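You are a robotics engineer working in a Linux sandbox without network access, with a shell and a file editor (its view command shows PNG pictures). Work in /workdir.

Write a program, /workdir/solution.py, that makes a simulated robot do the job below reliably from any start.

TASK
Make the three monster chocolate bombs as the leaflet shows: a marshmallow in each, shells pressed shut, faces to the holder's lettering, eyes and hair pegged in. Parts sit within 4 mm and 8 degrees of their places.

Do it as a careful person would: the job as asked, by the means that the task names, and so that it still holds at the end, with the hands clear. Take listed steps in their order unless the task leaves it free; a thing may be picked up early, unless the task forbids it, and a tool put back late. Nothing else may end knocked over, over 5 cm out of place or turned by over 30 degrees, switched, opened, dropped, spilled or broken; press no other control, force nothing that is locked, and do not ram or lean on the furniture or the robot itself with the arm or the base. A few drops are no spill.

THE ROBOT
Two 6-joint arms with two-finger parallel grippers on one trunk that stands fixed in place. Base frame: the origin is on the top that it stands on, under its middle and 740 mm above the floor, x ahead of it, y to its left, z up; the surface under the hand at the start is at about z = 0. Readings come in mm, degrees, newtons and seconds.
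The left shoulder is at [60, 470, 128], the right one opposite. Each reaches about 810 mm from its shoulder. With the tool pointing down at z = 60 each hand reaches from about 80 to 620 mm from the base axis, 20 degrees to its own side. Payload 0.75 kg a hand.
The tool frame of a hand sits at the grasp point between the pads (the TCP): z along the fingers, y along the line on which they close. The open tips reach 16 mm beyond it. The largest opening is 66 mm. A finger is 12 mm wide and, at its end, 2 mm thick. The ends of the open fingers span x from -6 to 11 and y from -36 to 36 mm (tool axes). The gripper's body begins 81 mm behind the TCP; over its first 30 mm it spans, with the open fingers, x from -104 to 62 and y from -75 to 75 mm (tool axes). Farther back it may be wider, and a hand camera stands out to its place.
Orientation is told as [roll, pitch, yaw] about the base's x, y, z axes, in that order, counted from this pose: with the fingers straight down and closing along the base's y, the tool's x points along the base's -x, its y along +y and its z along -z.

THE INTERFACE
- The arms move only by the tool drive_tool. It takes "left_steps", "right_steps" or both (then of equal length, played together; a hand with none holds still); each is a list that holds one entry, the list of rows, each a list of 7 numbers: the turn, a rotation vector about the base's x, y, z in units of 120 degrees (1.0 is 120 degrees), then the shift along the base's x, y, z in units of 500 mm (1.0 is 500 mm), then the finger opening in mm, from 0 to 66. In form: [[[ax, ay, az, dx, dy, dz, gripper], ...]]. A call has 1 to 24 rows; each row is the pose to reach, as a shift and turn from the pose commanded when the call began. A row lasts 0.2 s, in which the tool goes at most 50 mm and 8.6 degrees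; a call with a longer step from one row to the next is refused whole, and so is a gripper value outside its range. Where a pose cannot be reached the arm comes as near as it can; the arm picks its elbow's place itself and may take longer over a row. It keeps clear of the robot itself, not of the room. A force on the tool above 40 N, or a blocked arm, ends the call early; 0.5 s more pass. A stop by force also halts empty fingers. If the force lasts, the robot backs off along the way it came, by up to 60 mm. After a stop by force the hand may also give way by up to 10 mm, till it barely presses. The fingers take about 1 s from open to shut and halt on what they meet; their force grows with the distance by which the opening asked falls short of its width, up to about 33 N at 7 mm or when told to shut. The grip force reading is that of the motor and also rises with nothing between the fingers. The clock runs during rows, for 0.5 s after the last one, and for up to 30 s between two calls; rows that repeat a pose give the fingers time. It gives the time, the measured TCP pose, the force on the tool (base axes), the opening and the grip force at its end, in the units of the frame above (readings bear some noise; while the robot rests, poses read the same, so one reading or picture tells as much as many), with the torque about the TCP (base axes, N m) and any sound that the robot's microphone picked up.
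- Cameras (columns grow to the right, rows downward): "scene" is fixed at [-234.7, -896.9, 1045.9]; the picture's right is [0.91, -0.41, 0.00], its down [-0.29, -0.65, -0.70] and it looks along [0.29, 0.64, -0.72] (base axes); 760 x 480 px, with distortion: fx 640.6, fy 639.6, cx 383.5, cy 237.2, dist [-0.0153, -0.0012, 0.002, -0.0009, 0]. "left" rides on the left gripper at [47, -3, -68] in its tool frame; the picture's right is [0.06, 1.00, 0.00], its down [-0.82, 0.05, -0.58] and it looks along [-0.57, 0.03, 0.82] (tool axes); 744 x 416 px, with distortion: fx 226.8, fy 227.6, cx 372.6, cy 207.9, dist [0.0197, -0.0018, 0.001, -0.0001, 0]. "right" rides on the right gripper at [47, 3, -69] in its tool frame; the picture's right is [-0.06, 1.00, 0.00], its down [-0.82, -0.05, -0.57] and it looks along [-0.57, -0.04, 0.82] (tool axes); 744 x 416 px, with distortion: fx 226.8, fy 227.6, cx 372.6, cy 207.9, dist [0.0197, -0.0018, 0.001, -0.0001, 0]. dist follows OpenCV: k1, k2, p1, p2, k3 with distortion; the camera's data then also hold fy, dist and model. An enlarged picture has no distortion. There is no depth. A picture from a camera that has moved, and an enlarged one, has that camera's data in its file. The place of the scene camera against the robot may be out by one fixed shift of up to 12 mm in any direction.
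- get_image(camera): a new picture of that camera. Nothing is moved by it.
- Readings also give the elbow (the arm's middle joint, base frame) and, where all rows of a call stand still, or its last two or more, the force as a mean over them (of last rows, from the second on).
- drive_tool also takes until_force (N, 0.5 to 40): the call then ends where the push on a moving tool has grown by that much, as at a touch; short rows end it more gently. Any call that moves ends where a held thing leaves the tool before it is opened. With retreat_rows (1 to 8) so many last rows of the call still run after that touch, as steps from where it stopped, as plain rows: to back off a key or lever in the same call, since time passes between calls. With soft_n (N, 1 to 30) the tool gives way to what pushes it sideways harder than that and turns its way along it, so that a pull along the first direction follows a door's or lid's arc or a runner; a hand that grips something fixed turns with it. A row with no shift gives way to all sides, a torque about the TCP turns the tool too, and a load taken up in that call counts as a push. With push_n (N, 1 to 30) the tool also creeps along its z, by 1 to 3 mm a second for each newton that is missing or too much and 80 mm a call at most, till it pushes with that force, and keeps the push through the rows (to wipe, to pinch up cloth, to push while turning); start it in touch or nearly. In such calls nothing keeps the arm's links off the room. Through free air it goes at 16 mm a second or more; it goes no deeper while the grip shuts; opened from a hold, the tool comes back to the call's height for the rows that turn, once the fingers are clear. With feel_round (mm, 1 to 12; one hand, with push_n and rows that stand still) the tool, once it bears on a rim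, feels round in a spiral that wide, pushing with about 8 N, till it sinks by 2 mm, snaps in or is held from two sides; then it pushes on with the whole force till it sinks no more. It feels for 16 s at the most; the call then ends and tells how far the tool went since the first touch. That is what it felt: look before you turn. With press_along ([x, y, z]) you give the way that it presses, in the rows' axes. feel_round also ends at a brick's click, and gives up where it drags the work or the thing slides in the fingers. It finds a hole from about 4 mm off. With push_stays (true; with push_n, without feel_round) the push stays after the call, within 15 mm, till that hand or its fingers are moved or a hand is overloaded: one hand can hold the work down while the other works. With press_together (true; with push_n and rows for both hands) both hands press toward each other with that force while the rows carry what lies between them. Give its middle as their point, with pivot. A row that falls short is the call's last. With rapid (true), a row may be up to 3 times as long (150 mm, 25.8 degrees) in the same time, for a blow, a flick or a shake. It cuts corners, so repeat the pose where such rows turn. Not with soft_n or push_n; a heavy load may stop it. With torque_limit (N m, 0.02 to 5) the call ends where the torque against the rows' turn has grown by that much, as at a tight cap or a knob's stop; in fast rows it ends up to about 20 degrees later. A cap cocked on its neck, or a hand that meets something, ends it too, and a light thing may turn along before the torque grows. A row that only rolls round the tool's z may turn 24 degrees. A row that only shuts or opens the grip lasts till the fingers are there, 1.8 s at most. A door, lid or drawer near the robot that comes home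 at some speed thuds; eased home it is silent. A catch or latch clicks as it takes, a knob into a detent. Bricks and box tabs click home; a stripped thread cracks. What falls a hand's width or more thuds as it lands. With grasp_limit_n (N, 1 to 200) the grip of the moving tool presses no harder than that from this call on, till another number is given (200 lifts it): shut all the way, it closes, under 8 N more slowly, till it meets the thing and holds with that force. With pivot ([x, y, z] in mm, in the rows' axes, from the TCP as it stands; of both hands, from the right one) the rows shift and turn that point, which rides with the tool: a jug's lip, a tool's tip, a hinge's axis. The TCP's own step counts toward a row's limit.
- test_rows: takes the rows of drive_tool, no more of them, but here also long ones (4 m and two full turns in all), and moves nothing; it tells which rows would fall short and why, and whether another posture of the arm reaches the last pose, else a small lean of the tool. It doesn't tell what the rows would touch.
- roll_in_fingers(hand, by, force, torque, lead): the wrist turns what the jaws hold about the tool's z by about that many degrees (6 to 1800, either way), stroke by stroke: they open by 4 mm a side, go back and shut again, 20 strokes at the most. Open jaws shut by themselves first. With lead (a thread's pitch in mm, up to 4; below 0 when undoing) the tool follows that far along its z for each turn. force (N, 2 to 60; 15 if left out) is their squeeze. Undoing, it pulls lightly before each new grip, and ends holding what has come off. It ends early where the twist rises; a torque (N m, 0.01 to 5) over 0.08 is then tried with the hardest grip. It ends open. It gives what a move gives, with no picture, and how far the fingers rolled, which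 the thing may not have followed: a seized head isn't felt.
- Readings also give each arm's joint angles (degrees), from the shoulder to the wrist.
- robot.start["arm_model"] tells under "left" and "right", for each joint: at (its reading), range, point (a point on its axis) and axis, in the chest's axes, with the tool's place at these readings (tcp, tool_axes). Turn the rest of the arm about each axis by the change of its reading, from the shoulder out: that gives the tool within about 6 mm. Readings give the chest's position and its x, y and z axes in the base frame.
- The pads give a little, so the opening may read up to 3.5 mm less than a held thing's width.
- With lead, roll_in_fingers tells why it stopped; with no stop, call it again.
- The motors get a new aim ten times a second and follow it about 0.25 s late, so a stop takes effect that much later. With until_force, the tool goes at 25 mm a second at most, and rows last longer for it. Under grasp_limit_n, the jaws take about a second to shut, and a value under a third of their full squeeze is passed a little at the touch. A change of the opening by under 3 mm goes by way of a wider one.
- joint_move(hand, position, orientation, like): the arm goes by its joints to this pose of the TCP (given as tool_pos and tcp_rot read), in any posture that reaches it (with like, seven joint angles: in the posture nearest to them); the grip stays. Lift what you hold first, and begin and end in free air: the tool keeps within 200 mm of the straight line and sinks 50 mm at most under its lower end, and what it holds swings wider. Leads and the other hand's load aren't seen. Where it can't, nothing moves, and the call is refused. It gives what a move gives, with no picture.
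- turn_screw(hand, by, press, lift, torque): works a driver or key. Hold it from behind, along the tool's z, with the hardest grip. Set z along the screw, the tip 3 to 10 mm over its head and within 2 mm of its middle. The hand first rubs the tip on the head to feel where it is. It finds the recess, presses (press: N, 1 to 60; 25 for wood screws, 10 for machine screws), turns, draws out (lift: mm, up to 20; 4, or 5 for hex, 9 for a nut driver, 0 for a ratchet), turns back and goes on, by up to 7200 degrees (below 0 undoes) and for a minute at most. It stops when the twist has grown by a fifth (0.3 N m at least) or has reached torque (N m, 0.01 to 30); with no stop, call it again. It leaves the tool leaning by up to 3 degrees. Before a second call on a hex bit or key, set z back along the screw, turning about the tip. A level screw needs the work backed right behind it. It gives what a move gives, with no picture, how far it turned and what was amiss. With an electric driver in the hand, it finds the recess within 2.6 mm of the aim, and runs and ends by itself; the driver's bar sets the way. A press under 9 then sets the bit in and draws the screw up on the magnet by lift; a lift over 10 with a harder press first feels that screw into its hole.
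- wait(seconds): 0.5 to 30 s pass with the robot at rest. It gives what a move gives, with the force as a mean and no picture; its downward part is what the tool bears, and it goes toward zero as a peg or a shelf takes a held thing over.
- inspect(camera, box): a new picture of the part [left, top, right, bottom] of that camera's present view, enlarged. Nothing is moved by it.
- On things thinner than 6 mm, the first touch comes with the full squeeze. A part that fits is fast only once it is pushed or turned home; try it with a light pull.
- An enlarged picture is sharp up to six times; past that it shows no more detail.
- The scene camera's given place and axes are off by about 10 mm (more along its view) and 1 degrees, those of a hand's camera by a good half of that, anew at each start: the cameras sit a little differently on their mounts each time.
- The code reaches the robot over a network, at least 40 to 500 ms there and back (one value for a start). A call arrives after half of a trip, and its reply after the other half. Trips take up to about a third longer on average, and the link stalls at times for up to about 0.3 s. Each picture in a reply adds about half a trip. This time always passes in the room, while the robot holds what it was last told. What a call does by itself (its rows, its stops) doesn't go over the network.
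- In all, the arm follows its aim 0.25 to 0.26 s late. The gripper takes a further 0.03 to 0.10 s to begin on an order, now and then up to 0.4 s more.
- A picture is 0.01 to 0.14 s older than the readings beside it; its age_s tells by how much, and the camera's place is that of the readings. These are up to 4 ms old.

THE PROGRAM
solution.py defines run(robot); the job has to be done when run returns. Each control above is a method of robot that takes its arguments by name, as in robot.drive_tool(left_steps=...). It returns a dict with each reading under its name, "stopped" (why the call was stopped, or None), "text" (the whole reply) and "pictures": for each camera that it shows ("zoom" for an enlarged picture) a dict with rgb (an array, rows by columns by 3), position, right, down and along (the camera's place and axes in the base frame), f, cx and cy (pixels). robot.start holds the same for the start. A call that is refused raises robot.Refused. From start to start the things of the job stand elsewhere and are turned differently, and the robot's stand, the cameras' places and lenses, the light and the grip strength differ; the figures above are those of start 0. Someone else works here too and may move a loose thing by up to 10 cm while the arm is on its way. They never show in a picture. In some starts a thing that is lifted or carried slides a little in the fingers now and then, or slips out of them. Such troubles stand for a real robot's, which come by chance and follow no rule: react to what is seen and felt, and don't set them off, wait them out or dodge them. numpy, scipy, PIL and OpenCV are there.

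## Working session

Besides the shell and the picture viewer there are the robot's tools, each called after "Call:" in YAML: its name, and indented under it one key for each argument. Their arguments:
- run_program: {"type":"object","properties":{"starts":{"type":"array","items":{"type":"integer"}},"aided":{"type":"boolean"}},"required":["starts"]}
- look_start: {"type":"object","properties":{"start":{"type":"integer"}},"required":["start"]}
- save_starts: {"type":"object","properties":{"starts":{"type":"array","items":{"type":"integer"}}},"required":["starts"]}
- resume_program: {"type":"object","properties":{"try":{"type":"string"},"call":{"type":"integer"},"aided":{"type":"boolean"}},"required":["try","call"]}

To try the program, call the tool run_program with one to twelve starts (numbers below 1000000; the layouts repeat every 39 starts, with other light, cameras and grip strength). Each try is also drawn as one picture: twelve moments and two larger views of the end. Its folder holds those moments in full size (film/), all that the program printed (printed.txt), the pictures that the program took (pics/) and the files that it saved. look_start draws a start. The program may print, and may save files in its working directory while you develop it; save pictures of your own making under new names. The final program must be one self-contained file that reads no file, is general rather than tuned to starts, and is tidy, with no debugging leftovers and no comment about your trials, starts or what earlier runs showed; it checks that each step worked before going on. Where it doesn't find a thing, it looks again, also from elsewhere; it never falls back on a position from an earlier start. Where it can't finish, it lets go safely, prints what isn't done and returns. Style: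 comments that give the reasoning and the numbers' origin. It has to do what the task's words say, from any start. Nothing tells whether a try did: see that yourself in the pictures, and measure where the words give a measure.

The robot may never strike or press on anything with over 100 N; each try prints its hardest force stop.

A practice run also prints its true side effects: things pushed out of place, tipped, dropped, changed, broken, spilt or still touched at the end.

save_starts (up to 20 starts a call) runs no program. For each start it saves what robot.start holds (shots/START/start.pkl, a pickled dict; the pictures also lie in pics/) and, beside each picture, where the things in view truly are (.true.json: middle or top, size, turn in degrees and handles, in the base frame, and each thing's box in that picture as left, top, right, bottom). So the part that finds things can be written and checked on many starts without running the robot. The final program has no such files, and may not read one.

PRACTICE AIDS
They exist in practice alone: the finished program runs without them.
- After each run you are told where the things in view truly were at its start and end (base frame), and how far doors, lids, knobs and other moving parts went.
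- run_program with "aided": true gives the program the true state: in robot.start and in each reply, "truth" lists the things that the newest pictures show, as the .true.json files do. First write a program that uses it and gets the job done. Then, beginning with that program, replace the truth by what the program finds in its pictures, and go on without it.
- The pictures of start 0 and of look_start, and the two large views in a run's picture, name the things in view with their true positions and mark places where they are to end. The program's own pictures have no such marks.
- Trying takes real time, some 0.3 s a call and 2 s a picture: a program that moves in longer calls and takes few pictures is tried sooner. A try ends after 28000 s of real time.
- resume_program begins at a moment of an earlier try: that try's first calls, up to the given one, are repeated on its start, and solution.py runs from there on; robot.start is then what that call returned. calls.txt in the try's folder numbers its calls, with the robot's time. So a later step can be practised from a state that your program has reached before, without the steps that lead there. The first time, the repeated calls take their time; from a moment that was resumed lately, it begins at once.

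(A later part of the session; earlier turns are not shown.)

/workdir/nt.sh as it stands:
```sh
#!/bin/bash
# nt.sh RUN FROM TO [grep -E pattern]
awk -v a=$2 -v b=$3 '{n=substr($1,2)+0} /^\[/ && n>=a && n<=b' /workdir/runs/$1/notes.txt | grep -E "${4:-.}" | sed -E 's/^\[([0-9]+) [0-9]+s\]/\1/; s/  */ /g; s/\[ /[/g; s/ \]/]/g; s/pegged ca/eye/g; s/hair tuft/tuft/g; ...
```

Call:
run_program:
  starts: [20,58,23,24,27,28,29,30,32,33]
  aided: true

```text
start 20: the program ran to its end; ended at 1165 s after 646 calls; force stops 0; side effects: none; picture: runs/031_start20/film.png
truly, at the start (base frame, mm): case holder middle [290.0, 8.0, 26.0], turned -90.0 degrees; green bottom shell middle [408.0, 89.0, 24.0], turned -30.0 degrees; large marshmallow middle [227.0, -323.0, 22.0], turned -115.0 degrees; pegged candy eye middle [317.0, -438.0, 9.0], turned 19.0 degrees; pegged candy eye middle [146.0, -320.0, 21.0], turned -4.0 degrees; hair tuft middle [488.0, -327.0, 12.0], turned -46.0 degrees; orange bottom shell middle [421.0, -81.0, 24.0], turned -155.0 degrees; large marshmallow middle [201.0, -41.0, 22.0], turned 10.0 degrees; pegged candy eye middle [431.0, -286.0, 21.0], turned -96.0 degrees; pegged candy eye middle [389.0, -239.0, 21.0], turned 32.0 degrees; hair tuft middle [227.0, -362.0, 24.0], turned 14.0 degrees; purple bottom shell middle [123.0, 114.0, 18.0], turned -158.0 degrees; large marshmallow middle [394.0, -336.0, 22.0], turned -139.0 degrees; pegged candy eye middle [180.0, -344.0, 21.0], turned 135.0 degrees; pegged candy eye middle [179.0, -167.0, 21.0], turned -39.0 degrees; hair tuft middle [155.0, -111.0, 24.0], turned 132.0 degrees
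truly, at the end (base frame, mm): case holder middle [290.0, 8.0, 26.0], turned -90.0 degrees; green bottom shell middle [288.0, 94.0, 38.0], turned -23.0 degrees; pegged candy eye middle [287.0, -66.0, 78.0], turned 29.0 degrees; pegged candy eye middle [284.0, 103.0, 78.0], turned -118.0 degrees; hair tuft middle [304.0, -76.0, 81.0], turned 65.0 degrees; orange bottom shell middle [290.0, 8.0, 38.0], turned -147.0 degrees; pegged candy eye middle [286.0, -2.0, 78.0], turned -146.0 degrees; pegged candy eye middle [286.0, 17.0, 78.0], turned 4.0 degrees; hair tuft middle [303.0, 7.0, 81.0], turned -35.0 degrees; purple bottom shell middle [291.0, -76.0, 38.0], turned -97.0 degrees; pegged candy eye middle [284.0, 84.0, 78.0], turned 28.0 degrees; pegged candy eye middle [287.0, -85.0, 78.0], turned 72.0 degrees; hair tuft middle [302.0, 94.0, 81.0], turned 71.0 degrees; green face shell middle [288.0, 94.0, 60.0], turned -91.0 degrees; orange face shell middle [290.0, 8.0, 60.0], turned -92.0 degrees; purple face shell middle [291.0, -76.0, 60.0], turned -90.0 degrees
All three bombs are made.
VERDICT off (2.2, 'green bottom') tilt 0 yaws [1, -1, -1] unseen 3 troubles 0

start 58: the program ran to its end; ended at 1245 s after 617 calls; force stops 0; side effects: none; picture: runs/031_start58/film.png
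truly, at the start (base frame, mm): case holder middle [290.0, 8.0, 26.0], turned -90.0 degrees; green bottom shell middle [183.0, 32.0, 24.0], turned 125.0 degrees; large marshmallow middle [179.0, -30.0, 22.0], turned -91.0 degrees; pegged candy eye middle [375.0, -78.0, 21.0], turned 8.0 degrees; pegged candy eye middle [441.0, -303.0, 21.0], turned -54.0 degrees; hair tuft middle [392.0, -315.0, 24.0], turned -32.0 degrees; orange bottom shell middle [124.0, 214.0, 18.0], turned 168.0 degrees; large marshmallow middle [301.0, -401.0, 11.0], turned 0.0 degrees; pegged candy eye middle [216.0, -141.0, 21.0], turned -166.0 degrees; pegged candy eye middle [464.0, -243.0, 21.0], turned 34.0 degrees; hair tuft middle [252.0, -331.0, 24.0], turned -50.0 degrees; purple bottom shell middle [390.0, 377.0, 24.0], turned -85.0 degrees; large marshmallow middle [489.0, -317.0, 10.0], turned 37.0 degrees; pegged candy eye middle [392.0, 17.0, 21.0], turned -137.0 degrees; pegged candy eye middle [126.0, -281.0, 9.0], turned 76.0 degrees; hair tuft middle [430.0, -240.0, 24.0], turned -26.0 degrees
truly, at the end (base frame, mm): case holder middle [290.0, 8.0, 26.0], turned -90.0 degrees; green bottom shell middle [291.0, 93.0, 38.0], turned 134.0 degrees; pegged candy eye middle [284.0, -1.0, 78.0], turned -117.0 degrees; pegged candy eye middle [286.0, -85.0, 78.0], turned 39.0 degrees; hair tuft middle [304.0, -76.0, 81.0], turned 34.0 degrees; orange bottom shell middle [288.0, 8.0, 38.0], turned 168.0 degrees; pegged candy eye middle [285.0, 17.0, 78.0], turned 155.0 degrees; pegged candy eye middle [287.0, 83.0, 78.0], turned 21.0 degrees; hair tuft middle [305.0, 92.0, 81.0], turned 15.0 degrees; purple bottom shell middle [290.0, -76.0, 38.0], turned -39.0 degrees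; pegged candy eye middle [288.0, 102.0, 78.0], turned -105.0 degrees; pegged candy eye middle [286.0, -67.0, 78.0], turned 14.0 degrees; hair tuft middle [301.0, 7.0, 81.0], turned 82.0 degrees; green face shell middle [291.0, 93.0, 60.0], turned -92.0 degrees; orange face shell middle [288.0, 8.0, 60.0], turned -91.0 degrees; purple face shell middle [290.0, -76.0, 60.0], turned -90.0 degrees
All three bombs are made.
VERDICT off (2.4, 'tuft') tilt 0 yaws [-2, -3, 0] unseen 3 troubles 0

start 23: the program ran to its end; ended at 1391 s after 625 calls; force stops 0; side effects: none; picture: runs/031_start23/film.png
truly, at the start (base frame, mm): case holder middle [290.0, 8.0, 26.0], turned -90.0 degrees; green bottom shell middle [263.0, 229.0, 24.0], turned 35.0 degrees; large marshmallow middle [434.0, -225.0, 22.0], turned 89.0 degrees; pegged candy eye middle [459.0, -307.0, 21.0], turned 97.0 degrees; pegged candy eye middle [207.0, -165.0, 21.0], turned -162.0 degrees; hair tuft middle [493.0, -284.0, 12.0], turned -179.0 degrees; orange bottom shell middle [458.0, 290.0, 24.0], turned -41.0 degrees; large marshmallow middle [371.0, 69.0, 22.0], turned 0.0 degrees; pegged candy eye middle [410.0, -91.0, 21.0], turned -63.0 degrees; pegged candy eye middle [187.0, -37.0, 21.0], turned -33.0 degrees; hair tuft middle [367.0, -100.0, 24.0], turned -29.0 degrees; purple bottom shell middle [183.0, 142.0, 24.0], turned -25.0 degrees; large marshmallow middle [439.0, -347.0, 22.0], turned 155.0 degrees; pegged candy eye middle [149.0, -292.0, 21.0], turned -41.0 degrees; pegged candy eye middle [247.0, -157.0, 21.0], turned 73.0 degrees; hair tuft middle [242.0, -354.0, 24.0], turned -180.0 degrees
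truly, at the end (base frame, mm): case holder middle [290.0, 8.0, 26.0], turned -90.0 degrees; green bottom shell middle [291.0, 93.0, 38.0], turned 35.0 degrees; pegged candy eye middle [285.0, 16.0, 78.0], turned 140.0 degrees; pegged candy eye middle [285.0, -69.0, 78.0], turned 128.0 degrees; hair tuft middle [303.0, -78.0, 81.0], turned -64.0 degrees; orange bottom shell middle [289.0, 7.0, 38.0], turned -40.0 degrees; pegged candy eye middle [286.0, -3.0, 78.0], turned -67.0 degrees; pegged candy eye middle [288.0, 102.0, 78.0], turned -46.0 degrees; hair tuft middle [305.0, 92.0, 81.0], turned -115.0 degrees; purple bottom shell middle [290.0, -78.0, 38.0], turned 50.0 degrees; pegged candy eye middle [286.0, 83.0, 78.0], turned -106.0 degrees; pegged candy eye middle [286.0, -87.0, 78.0], turned 82.0 degrees; hair tuft middle [302.0, 7.0, 81.0], turned -128.0 degrees; green face shell middle [291.0, 93.0, 60.0], turned -93.0 degrees; orange face shell middle [289.0, 7.0, 60.0], turned -88.0 degrees; purple face shell middle [290.0, -78.0, 60.0], turned -89.0 degrees
All three bombs are made.
VERDICT off (2.4, 'eye') tilt 0 yaws [-4, 2, 2] unseen 3 troubles 1

start 24: the program did not end by itself; ended at 186 s after 90 calls; force stops 0; side effects: none; picture: runs/031_start24/film.png
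truly, at the start (base frame, mm): case holder middle [295.0, -13.0, 26.0], turned 11.0 degrees; green bottom shell middle [275.0, 241.0, 24.0], turned -114.0 degrees; large marshmallow middle [305.0, -322.0, 22.0], turned -174.0 degrees; pegged candy eye middle [137.0, 32.0, 21.0], turned -10.0 degrees; pegged candy eye middle [187.0, -311.0, 21.0], turned 114.0 degrees; hair tuft middle [191.0, -142.0, 24.0], turned 67.0 degrees; orange bottom shell middle [461.0, 259.0, 24.0], turned -92.0 degrees; large marshmallow middle [480.0, -307.0, 10.0], turned -150.0 degrees; pegged candy eye middle [449.0, -186.0, 21.0], turned -125.0 degrees; pegged candy eye middle [463.0, -346.0, 21.0], turned 5.0 degrees; hair tuft middle [357.0, -312.0, 24.0], turned 51.0 degrees; purple bottom shell middle [183.0, 148.0, 24.0], turned -123.0 degrees; large marshmallow middle [118.0, -190.0, 10.0], turned -19.0 degrees; pegged candy eye middle [220.0, -359.0, 21.0], turned 173.0 degrees; hair tuft middle [190.0, -108.0, 24.0], turned -81.0 degrees; green face shell middle [277.0, 393.0, 29.0], turned -123.0 degrees
truly, at the end (base frame, mm): case holder middle [295.0, -13.0, 26.0], turned 11.0 degrees; green bottom shell middle [275.0, 241.0, 24.0], turned -114.0 degrees; large marshmallow middle [305.0, -322.0, 22.0], turned -174.0 degrees; pegged candy eye middle [137.0, 32.0, 21.0], turned -10.0 degrees; pegged candy eye middle [187.0, -311.0, 21.0], turned 114.0 degrees; orange bottom shell middle [461.0, 259.0, 24.0], turned -92.0 degrees; hair tuft middle [357.0, -312.0, 24.0], turned 51.0 degrees; purple bottom shell middle [183.0, 148.0, 24.0], turned -123.0 degrees; large marshmallow middle [118.0, -190.0, 10.0], turned -19.0 degrees; pegged candy eye middle [144.0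, -255.0, 21.0], turned -12.0 degrees; pegged candy eye middle [220.0, -359.0, 21.0], turned 173.0 degrees; hair tuft middle [190.0, -108.0, 24.0], turned -81.0 degrees; green face shell middle [277.0, 393.0, 29.0], turned -123.0 degrees; orange face shell middle [422.0, 349.0, 29.0], turned -154.0 degrees; purple face shell middle [424.0, 111.0, 29.0], turned -114.0 degrees; bomb board middle [300.0, 8.0, 13.0], turned -90.0 degrees

start 27: the program ran to its end; ended at 731 s after 349 calls; force stops 0; side effects: none; picture: runs/031_start27/film.png
truly, at the start (base frame, mm): case holder middle [290.0, 8.0, 26.0], turned -90.0 degrees; green bottom shell middle [392.0, 50.0, 24.0], turned 122.0 degrees; large marshmallow middle [293.0, -346.0, 22.0], turned -103.0 degrees; pegged candy eye middle [126.0, 8.0, 9.0], turned 81.0 degrees; pegged candy eye middle [217.0, -118.0, 21.0], turned -150.0 degrees; hair tuft middle [432.0, -185.0, 24.0], turned 95.0 degrees; orange bottom shell middle [328.0, 280.0, 24.0], turned -100.0 degrees; large marshmallow middle [180.0, -43.0, 22.0], turned 88.0 degrees; pegged candy eye middle [124.0, -157.0, 9.0], turned -16.0 degrees; pegged candy eye middle [340.0, -448.0, 7.0], turned -150.0 degrees; hair tuft middle [148.0, -225.0, 24.0], turned -132.0 degrees; purple bottom shell middle [149.0, 182.0, 24.0], turned -91.0 degrees; large marshmallow middle [433.0, -362.0, 22.0], turned -161.0 degrees; pegged candy eye middle [155.0, -105.0, 21.0], turned 130.0 degrees; pegged candy eye middle [450.0, -256.0, 21.0], turned 169.0 degrees; hair tuft middle [379.0, -33.0, 24.0], turned -87.0 degrees
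truly, at the end (base frame, mm): case holder middle [290.0, 8.0, 26.0], turned -90.0 degrees; green bottom shell middle [289.0, 94.0, 38.0], turned 125.0 degrees; large marshmallow middle [289.0, -77.0, 45.0], turned -104.0 degrees; pegged candy eye middle [126.0, 8.0, 9.0], turned 81.0 degrees; pegged candy eye middle [217.0, -118.0, 21.0], turned -150.0 degrees; hair tuft middle [432.0, -185.0, 24.0], turned 95.0 degrees; orange bottom shell middle [290.0, 9.0, 38.0], turned -97.0 degrees; large marshmallow middle [290.0, 93.0, 45.0], turned 85.0 degrees; pegged candy eye middle [124.0, -157.0, 9.0], turned -16.0 degrees; pegged candy eye middle [340.0, -448.0, 7.0], turned -150.0 degrees; hair tuft middle [148.0, -225.0, 24.0], turned -132.0 degrees; purple bottom shell middle [289.0, -78.0, 38.0], turned -87.0 degrees; large marshmallow middle [290.0, 9.0, 45.0], turned -130.0 degrees; pegged candy eye middle [155.0, -105.0, 21.0], turned 130.0 degrees; pegged candy eye middle [404.0, -318.0, 21.0], turned 117.0 degrees; hair tuft middle [379.0, -33.0, 24.0], turned -87.0 degrees
CRASH nd s.troubles < 10, 'dev limit'
           ^^^^^^^^^^^^^^^^^^^^^^^^^^^^^^
AssertionError: dev limit

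VERDICT off (198.0, 'eye') tilt 0 yaws [-5, 14, 14] unseen 0 troubles 10

start 28: the program ran to its end; ended at 2531 s after 1091 calls; force stops 0; side effects: none; picture: runs/031_start28/film.png
truly, at the start (base frame, mm): case holder middle [340.0, 8.0, 26.0], turned -90.0 degrees; green bottom shell middle [171.0, 225.0, 17.0], turned 93.0 degrees; large marshmallow middle [238.0, -338.0, 22.0], turned 158.0 degrees; pegged candy eye middle [192.0, -77.0, 21.0], turned 151.0 degrees; pegged candy eye middle [447.0, -4.0, 21.0], turned -95.0 degrees; hair tuft middle [172.0, -197.0, 12.0], turned -3.0 degrees; orange bottom shell middle [236.0, 107.0, 24.0], turned -112.0 degrees; large marshmallow middle [234.0, -101.0, 22.0], turned 169.0 degrees; pegged candy eye middle [491.0, -114.0, 21.0], turned -27.0 degrees; pegged candy eye middle [225.0, -142.0, 21.0], turned 14.0 degrees; hair tuft middle [414.0, -43.0, 24.0], turned -27.0 degrees; purple bottom shell middle [350.0, 317.0, 24.0], turned 52.0 degrees; large marshmallow middle [405.0, -307.0, 22.0], turned 85.0 degrees; pegged candy eye middle [540.0, -229.0, 9.0], turned -97.0 degrees; pegged candy eye middle [459.0, -274.0, 21.0], turned 105.0 degrees; hair tuft middle [421.0, -197.0, 24.0], turned -43.0 degrees
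truly, at the end (base frame, mm): case holder middle [340.0, 8.0, 26.0], turned -90.0 degrees; green bottom shell middle [339.0, 95.0, 38.0], turned 96.0 degrees; pegged candy eye middle [267.0, -42.0, 21.0], turned 78.0 degrees; pegged candy eye middle [335.0, 85.0, 78.0], turned -26.0 degrees; hair tuft middle [353.0, 95.0, 81.0], turned -128.0 degrees; orange bottom shell middle [339.0, 7.0, 38.0], turned -110.0 degrees; pegged candy eye middle [335.0, -3.0, 78.0], turned 29.0 degrees; pegged candy eye middle [335.0, 104.0, 78.0], turned -14.0 degrees; hair tuft middle [414.0, -43.0, 24.0], turned -27.0 degrees; purple bottom shell middle [340.0, -77.0, 38.0], turned 14.0 degrees; pegged candy eye middle [335.0, 17.0, 78.0], turned -73.0 degrees; pegged candy eye middle [337.0, -87.0, 78.0], turned -120.0 degrees; hair tuft middle [352.0, 6.0, 81.0], turned 10.0 degrees; green face shell middle [339.0, 95.0, 60.0], turned -89.0 degrees; orange face shell middle [339.0, 7.0, 60.0], turned -91.0 degrees; purple face shell middle [340.0, -77.0, 60.0], turned -88.0 degrees
CRASH nd s.troubles < 10, 'dev limit'
           ^^^^^^^^^^^^^^^^^^^^^^^^^^^^^^
AssertionError: dev limit

VERDICT off (83.0, 'tuft') tilt 0 yaws [1, -2, 40] unseen 3 troubles 10

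start 29: the program ran to its end; ended at 1211 s after 585 calls; force stops 0; side effects: none; picture: runs/031_start29/film.png
truly, at the start (base frame, mm): case holder middle [302.0, -69.0, 26.0], turned -6.0 degrees; green bottom shell middle [322.0, 304.0, 24.0], turned 173.0 degrees; large marshmallow middle [417.0, 29.0, 22.0], turned 27.0 degrees; pegged candy eye middle [462.0, -298.0, 21.0], turned -142.0 degrees; pegged candy eye middle [286.0, 40.0, 21.0], turned -14.0 degrees; hair tuft middle [148.0, -158.0, 24.0], turned -13.0 degrees; orange bottom shell middle [410.0, 179.0, 24.0], turned 165.0 degrees; large marshmallow middle [197.0, -160.0, 22.0], turned -156.0 degrees; pegged candy eye middle [151.0, 18.0, 21.0], turned 98.0 degrees; hair tuft middle [364.0, -381.0, 24.0], turned 11.0 degrees; purple bottom shell middle [109.0, -46.0, 12.0], turned -13.0 degrees; large marshmallow middle [451.0, -338.0, 22.0], turned 25.0 degrees; pegged candy eye middle [397.0, -453.0, 7.0], turned 171.0 degrees; pegged candy eye middle [394.0, -281.0, 21.0], turned 138.0 degrees; hair tuft middle [160.0, -281.0, 24.0], turned 34.0 degrees; green face shell middle [331.0, 100.0, 29.0], turned 170.0 degrees
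truly, at the end (base frame, mm): case holder middle [302.0, -70.0, 26.0], turned -6.0 degrees; green bottom shell middle [217.0, -62.0, 38.0], turned 172.0 degrees; large marshmallow middle [218.0, -61.0, 45.0], turned 19.0 degrees; pegged candy eye middle [310.0, -76.0, 78.0], turned -119.0 degrees; pegged candy eye middle [208.0, -65.0, 78.0], turned 8.0 degrees; hair tuft middle [220.0, -49.0, 81.0], turned 68.0 degrees; orange bottom shell middle [301.0, -71.0, 38.0], turned 162.0 degrees; pegged candy eye middle [291.0, -74.0, 78.0], turned -1.0 degrees; pegged candy eye middle [395.0, -84.0, 78.0], turned 178.0 degrees; hair tuft middle [302.0, -58.0, 81.0], turned -22.0 degrees; purple bottom shell middle [386.0, -79.0, 38.0], turned -18.0 degrees; pegged candy eye middle [376.0, -81.0, 78.0], turned 97.0 degrees; pegged candy eye middle [226.0, -68.0, 78.0], turned 136.0 degrees; hair tuft middle [388.0, -65.0, 81.0], turned -20.0 degrees; green face shell middle [217.0, -62.0, 60.0], turned -8.0 degrees; orange face shell middle [301.0, -71.0, 60.0], turned -6.0 degrees
All three bombs are made.
VERDICT off (169.5, 'marsh') tilt 0 yaws [-4, 0, -3] unseen 0 troubles 0

start 30: the program did not end by itself; ended at 160 s after 94 calls; force stops 0; side effects: none; picture: runs/031_start30/film.png
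truly, at the start (base frame, mm): case holder middle [290.0, 8.0, 26.0], turned -90.0 degrees; green bottom shell middle [162.0, 58.0, 24.0], turned 97.0 degrees; large marshmallow middle [423.0, -148.0, 22.0], turned -17.0 degrees; pegged candy eye middle [158.0, -82.0, 21.0], turned 150.0 degrees; pegged candy eye middle [403.0, 22.0, 21.0], turned -62.0 degrees; hair tuft middle [460.0, -321.0, 24.0], turned 70.0 degrees; orange bottom shell middle [401.0, 315.0, 24.0], turned -75.0 degrees; large marshmallow middle [350.0, -149.0, 22.0], turned -149.0 degrees; pegged candy eye middle [360.0, -202.0, 21.0], turned -36.0 degrees; pegged candy eye middle [418.0, 121.0, 21.0], turned 69.0 degrees; hair tuft middle [441.0, 27.0, 24.0], turned -24.0 degrees; purple bottom shell middle [142.0, 168.0, 24.0], turned -67.0 degrees; large marshmallow middle [482.0, -272.0, 10.0], turned -25.0 degrees; pegged candy eye middle [207.0, -54.0, 21.0], turned -168.0 degrees; pegged candy eye middle [383.0, -390.0, 9.0], turned 142.0 degrees; hair tuft middle [215.0, -331.0, 24.0], turned 104.0 degrees
truly, at the end (base frame, mm): case holder middle [290.0, 8.0, 26.0], turned -90.0 degrees; green bottom shell middle [199.0, 3.0, 24.0], turned 86.0 degrees; large marshmallow middle [423.0, -148.0, 22.0], turned -17.0 degrees; pegged candy eye middle [158.0, -82.0, 21.0], turned 150.0 degrees; pegged candy eye middle [403.0, 22.0, 21.0], turned -62.0 degrees; hair tuft middle [460.0, -321.0, 24.0], turned 70.0 degrees; orange bottom shell middle [401.0, 315.0, 24.0], turned -75.0 degrees; large marshmallow middle [350.0, -149.0, 22.0], turned -149.0 degrees; pegged candy eye middle [360.0, -202.0, 21.0], turned -36.0 degrees; pegged candy eye middle [418.0, 121.0, 21.0], turned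 69.0 degrees; hair tuft middle [441.0, 27.0, 24.0], turned -24.0 degrees; purple bottom shell middle [142.0, 168.0, 24.0], turned -67.0 degrees; large marshmallow middle [482.0, -272.0, 10.0], turned -25.0 degrees; pegged candy eye middle [207.0, -54.0, 21.0], turned -168.0 degrees; pegged candy eye middle [383.0, -390.0, 9.0], turned 142.0 degrees; hair tuft middle [215.0, -331.0, 24.0], turned 104.0 degrees

start 32: the program ran to its end; ended at 1365 s after 697 calls; force stops 0; side effects: none; picture: runs/031_start32/film.png
truly, at the start (base frame, mm): case holder middle [340.0, 8.0, 26.0], turned -90.0 degrees; green bottom shell middle [480.0, 363.0, 24.0], turned -91.0 degrees; large marshmallow middle [248.0, -170.0, 22.0], turned 89.0 degrees; pegged candy eye middle [165.0, 127.0, 7.0], turned 102.0 degrees; pegged candy eye middle [270.0, -335.0, 21.0], turned 39.0 degrees; hair tuft middle [201.0, 90.0, 24.0], turned 86.0 degrees; orange bottom shell middle [468.0, 35.0, 24.0], turned -51.0 degrees; large marshmallow middle [342.0, -344.0, 22.0], turned 15.0 degrees; pegged candy eye middle [480.0, -177.0, 21.0], turned -137.0 degrees; pegged candy eye middle [481.0, -76.0, 21.0], turned -2.0 degrees; hair tuft middle [434.0, -76.0, 24.0], turned -94.0 degrees; purple bottom shell middle [215.0, 194.0, 24.0], turned 64.0 degrees; large marshmallow middle [394.0, -370.0, 22.0], turned -72.0 degrees; pegged candy eye middle [465.0, -107.0, 21.0], turned -116.0 degrees; pegged candy eye middle [315.0, -158.0, 21.0], turned 129.0 degrees; hair tuft middle [405.0, -308.0, 24.0], turned -9.0 degrees
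truly, at the end (base frame, mm): case holder middle [340.0, 8.0, 26.0], turned -90.0 degrees; green bottom shell middle [339.0, 94.0, 38.0], turned -86.0 degrees; pegged candy eye middle [335.0, 103.0, 78.0], turned 105.0 degrees; pegged candy eye middle [337.0, -86.0, 78.0], turned 170.0 degrees; hair tuft middle [352.0, 95.0, 81.0], turned -157.0 degrees; orange bottom shell middle [339.0, 7.0, 38.0], turned -55.0 degrees; pegged candy eye middle [335.0, 17.0, 78.0], turned -21.0 degrees; pegged candy eye middle [335.0, 85.0, 78.0], turned 51.0 degrees; hair tuft middle [352.0, 7.0, 81.0], turned -114.0 degrees; purple bottom shell middle [341.0, -77.0, 38.0], turned 125.0 degrees; pegged candy eye middle [337.0, -68.0, 78.0], turned -169.0 degrees; pegged candy eye middle [335.0, -2.0, 78.0], turned 134.0 degrees; hair tuft middle [355.0, -77.0, 81.0], turned -147.0 degrees; green face shell middle [339.0, 94.0, 60.0], turned -89.0 degrees; orange face shell middle [339.0, 7.0, 60.0], turned -91.0 degrees; purple face shell middle [341.0, -77.0, 60.0], turned -91.0 degrees
All three bombs are made.
VERDICT off (2.3, 'tuft') tilt 0 yaws [2, -1, 0] unseen 3 troubles 0

start 33: the program ran to its end; ended at 1233 s after 642 calls; force stops 0; side effects: none; picture: runs/031_start33/film.png
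truly, at the start (base frame, mm): case holder middle [290.0, 8.0, 26.0], turned -90.0 degrees; green bottom shell middle [315.0, 254.0, 24.0], turned 171.0 degrees; large marshmallow middle [328.0, -157.0, 22.0], turned 35.0 degrees; pegged candy eye middle [405.0, -267.0, 21.0], turned -127.0 degrees; pegged candy eye middle [123.0, -242.0, 7.0], turned 90.0 degrees; hair tuft middle [447.0, -199.0, 24.0], turned 89.0 degrees; orange bottom shell middle [304.0, 343.0, 24.0], turned -4.0 degrees; large marshmallow middle [156.0, -313.0, 22.0], turned 108.0 degrees; pegged candy eye middle [451.0, -76.0, 21.0], turned 111.0 degrees; pegged candy eye middle [223.0, -359.0, 21.0], turned -34.0 degrees; hair tuft middle [305.0, -379.0, 24.0], turned -94.0 degrees; purple bottom shell middle [139.0, 47.0, 24.0], turned 84.0 degrees; large marshmallow middle [398.0, -345.0, 22.0], turned 82.0 degrees; pegged candy eye middle [147.0, -111.0, 21.0], turned 35.0 degrees; pegged candy eye middle [212.0, -36.0, 21.0], turned 172.0 degrees; hair tuft middle [250.0, -321.0, 24.0], turned 170.0 degrees
truly, at the end (base frame, mm): case holder middle [290.0, 8.0, 26.0], turned -90.0 degrees; green bottom shell middle [291.0, 93.0, 38.0], turned 171.0 degrees; pegged candy eye middle [287.0, -2.0, 78.0], turned 174.0 degrees; pegged candy eye middle [286.0, -69.0, 78.0], turned -139.0 degrees; hair tuft middle [304.0, 92.0, 81.0], turned 171.0 degrees; orange bottom shell middle [290.0, 8.0, 38.0], turned -3.0 degrees; pegged candy eye middle [287.0, -88.0, 78.0], turned 106.0 degrees; pegged candy eye middle [285.0, 17.0, 78.0], turned -136.0 degrees; hair tuft middle [304.0, 8.0, 81.0], turned -35.0 degrees; purple bottom shell middle [291.0, -79.0, 38.0], turned 86.0 degrees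; pegged candy eye middle [287.0, 83.0, 78.0], turned -145.0 degrees; pegged candy eye middle [287.0, 102.0, 78.0], turned 174.0 degrees; hair tuft middle [304.0, -78.0, 81.0], turned -86.0 degrees; green face shell middle [291.0, 93.0, 60.0], turned -91.0 degrees; orange face shell middle [290.0, 8.0, 60.0], turned -88.0 degrees; purple face shell middle [291.0, -79.0, 60.0], turned -87.0 degrees
All three bombs are made.
VERDICT off (2.2, 'purple bottom') tilt 0 yaws [-1, 4, 2] unseen 3 troubles 1
```

```bash
cd /workdir; for s in 24 30; do echo == $s; tail -c 600 runs/031_start$s/printed.txt; tail -3 runs/031_start$s/notes.txt | cut -c1-250; tail -2 runs/031_start$s/calls.txt | cut -c1-200; ls -la runs/031_start$s | head -12; done; df -h /workdir /tmp | cat; free -m; du -sh runs
```

```text
== 24
[86 179s]   -> purple bottom shell [180.8 146.   23. ] tilt 0.2@-45 yaw 2
[88 182s]  id green [276. 243.  21.] 1 green bottom shell/0:0.82 green bottom shell/0:0.82 green bottom shell/49:0.61
[88 182s]   -> green bottom shell [273.2 238.9  23.1] tilt 0.2@85 yaw 63
89 185.5 s drive_tool
90 185.9 s inspect
total 6936
drwxr-xr-x  4 agent agent    4096 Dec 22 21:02 .
drwxr-xr-x 85 agent agent    4096 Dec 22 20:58 ..
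-rw-r--r--  1 agent agent    1842 Jan  1  1970 calls.txt
drwxr-xr-x  2 agent agent    4096 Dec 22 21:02 film
-rw-r--r--  1 agent agent 1392282 Jan  1  1970 film.png
-rw-r--r--  1 agent agent 5563268 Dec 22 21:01 log.pkl
-rw-r--r--  1 agent agent    1497 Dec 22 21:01 notes.txt
drwxr-xr-x  2 agent agent    4096 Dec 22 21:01 pics
-rw-r--r--  1 agent agent       0 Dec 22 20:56 printed.txt
-rw-r--r--  1 agent agent  118779 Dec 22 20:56 solution.py
== 30
[90 154s]   -> eye [165.7 -78.8  21.1] tilt 0.4@123 yaw 0
[92 157s]  id white [ 359. -144.   21.] 1 marshmallow/0:0.96 marshmallow/82:0.60 eye/90:0.36
[92 157s]   -> marshmallow [ 357.9 -142.8   22.4] tilt 0.1@68 yaw -5
93 160.1 s drive_tool
94 160.1 s inspect
total 7432
drwxr-xr-x  4 agent agent    4096 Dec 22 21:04 .
drwxr-xr-x 85 agent agent    4096 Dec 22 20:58 ..
-rw-r--r--  1 agent agent    1912 Jan  1  1970 calls.txt
drwxr-xr-x  2 agent agent    4096 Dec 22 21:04 film
-rw-r--r--  1 agent agent 1494273 Jan  1  1970 film.png
-rw-r--r--  1 agent agent 5970725 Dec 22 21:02 log.pkl
-rw-r--r--  1 agent agent    1654 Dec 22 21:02 notes.txt
drwxr-xr-x  2 agent agent    4096 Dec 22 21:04 pics
-rw-r--r--  1 agent agent       0 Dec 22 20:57 printed.txt
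-rw-r--r--  1 agent agent  118779 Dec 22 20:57 solution.py
Filesystem      Size  Used Avail Use% Mounted on
/dev/vda        252G  5.9G   76G   8% /
/dev/vda        252G  5.9G   76G   8% /
               total        used        free      shared  buff/cache   available
Mem:            3984         324        3648          13         244        3660
Swap:              0           0           0
4.2G	runs
```

```bash
cd /workdir && for s in 23 27 28 33; do echo == $s; W=140 ./nt.sh 031_start$s 0 9999 "TROUBLE|STOPPED|CRASH| via |DO (search|find)"; done
```

```text
== 23
267 DO search_all
413 TROUBLE the eye is no longer where it was
609 DO find_slab
== 27
185 TROUBLE there is no free way for the left hand
186 TROUBLE there is no free way for the left hand
187 TROUBLE there is no free way for the left hand
188 TROUBLE there is no free way for the left hand
189 TROUBLE there is no free way for the left hand
190 TROUBLE there is no free way for the left hand
191 TROUBLE there is no free way for the left hand
192 TROUBLE there is no free way for the left hand
193 TROUBLE there is no free way for the left hand
348 TROUBLE the oF cannot be taken as it seems to lie
348 CRASH elf.recover()
== 28
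481 TROUBLE the eye is not in the fingers as it was
539 DO search_all
607 DO search_all
702 DO search_all
752 DO search_all
818 DO search_all
965 TROUBLE the tuft cannot be taken as it seems to lie
998 DO search_all
1039 DO find_slab
1065 TROUBLE the eye cannot be taken as it seems to lie
1072 TROUBLE the eye cannot be taken as it seems to lie
1075 TROUBLE the eye cannot be taken as it seems to lie
1078 TROUBLE the eye cannot be taken as it seems to lie
1081 TROUBLE the eye cannot be taken as it seems to lie
1084 TROUBLE the eye cannot be taken as it seems to lie
1087 TROUBLE the eye cannot be taken as it seems to lie
1090 TROUBLE the eye cannot be taken as it seems to lie
1090 CRASH elf.recover()
== 33
513 PLAN tuft [252 -320 24] tilt 0 cost 12.1 right lean 53 via [185.5 -50 19.4] tilt 90.0@135 yaw 135 4.3s
515 TROUBLE the tuft is no longer where it was
521 PLAN tuft [451 -199 24] tilt 0 cost 13.6 right lean 53 via [185.4 16 19.4] tilt 90.0@-135 yaw -135 4.0s
615 DO find_slab
```

```bash
cd /workdir && ls && wc -l src/*.py && free -m && ls runs | tail -30
```

```text
bench13.pkl
body.py
dl.py
e1.py
e2.py
e3.py
ed.py
exp
fake.py
fing.py
hits.pkl
hold.py
hold2.py
hold3.py
holds.pkl
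kin.py
lib0.py
lib1.py
lv.py
mk.sh
nt.sh
pics
runs
sheet.py
shots
show.py
sm.sh
solution.py
src
src_016
src_019
src_023
src_027
src_028
st2.py
start0
stats.py
t1.py
t10.py
t11.py
t12.py
t13.py
t14.py
t15.py
t16.py
t17.py
t18.py
t19.py
t2.py
t20.py
t21.py
t22.py
t23.py
t24.py
t25.py
t26.py
t27.py
t28.py
t29.py
t3.py
t30.py
t31.py
t32.py
t33.py
t34.py
t35.py
t36.py
t37.py
t38.py
t39.py
t4.py
t40.py
t41.py
t42.py
t43.py
t44.py
t45.py
t46.py
t47.py
t48.py
t49.py
t5.py
t50.py
t51.py
t52.py
t53.py
t54.py
t55.py
t56.py
t57.py
t58.py
t59.py
t6.py
t60.py
t61.py
t62.py
t63.py
t64.py
t65.npy
t65.py
t66.py
t67.py
t68.py
t69.py
t7.py
t70.py
t71.py
t8.py
t9.py
v
vis0.py
   112 src/a_geom.py
   267 src/b_arm.py
   229 src/c_view.py
   174 src/d_shapes.py
   120 src/dev_log.py
   148 src/e_calib.py
    66 src/f_world.py
   207 src/g_find.py
   215 src/h_plan.py
   213 src/i_scout.py
   490 src/j_job.py
  2241 total
               total        used        free      shared  buff/cache   available
Mem:            3984         296        3729          13         166        3688
Swap:              0           0           0
027_start36
027_start6
027_start7
028_start0
028_start10
028_start11
028_start15
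028_start4
028_start6
028_start7
028_start8
029_start11
029_start15
029_start17
029_start19
029_start20
029_start22
029_start25
029_start26
030_start20
031_start20
031_start23
031_start24
031_start27
031_start28
031_start29
031_start30
031_start32
031_start33
031_start58
```

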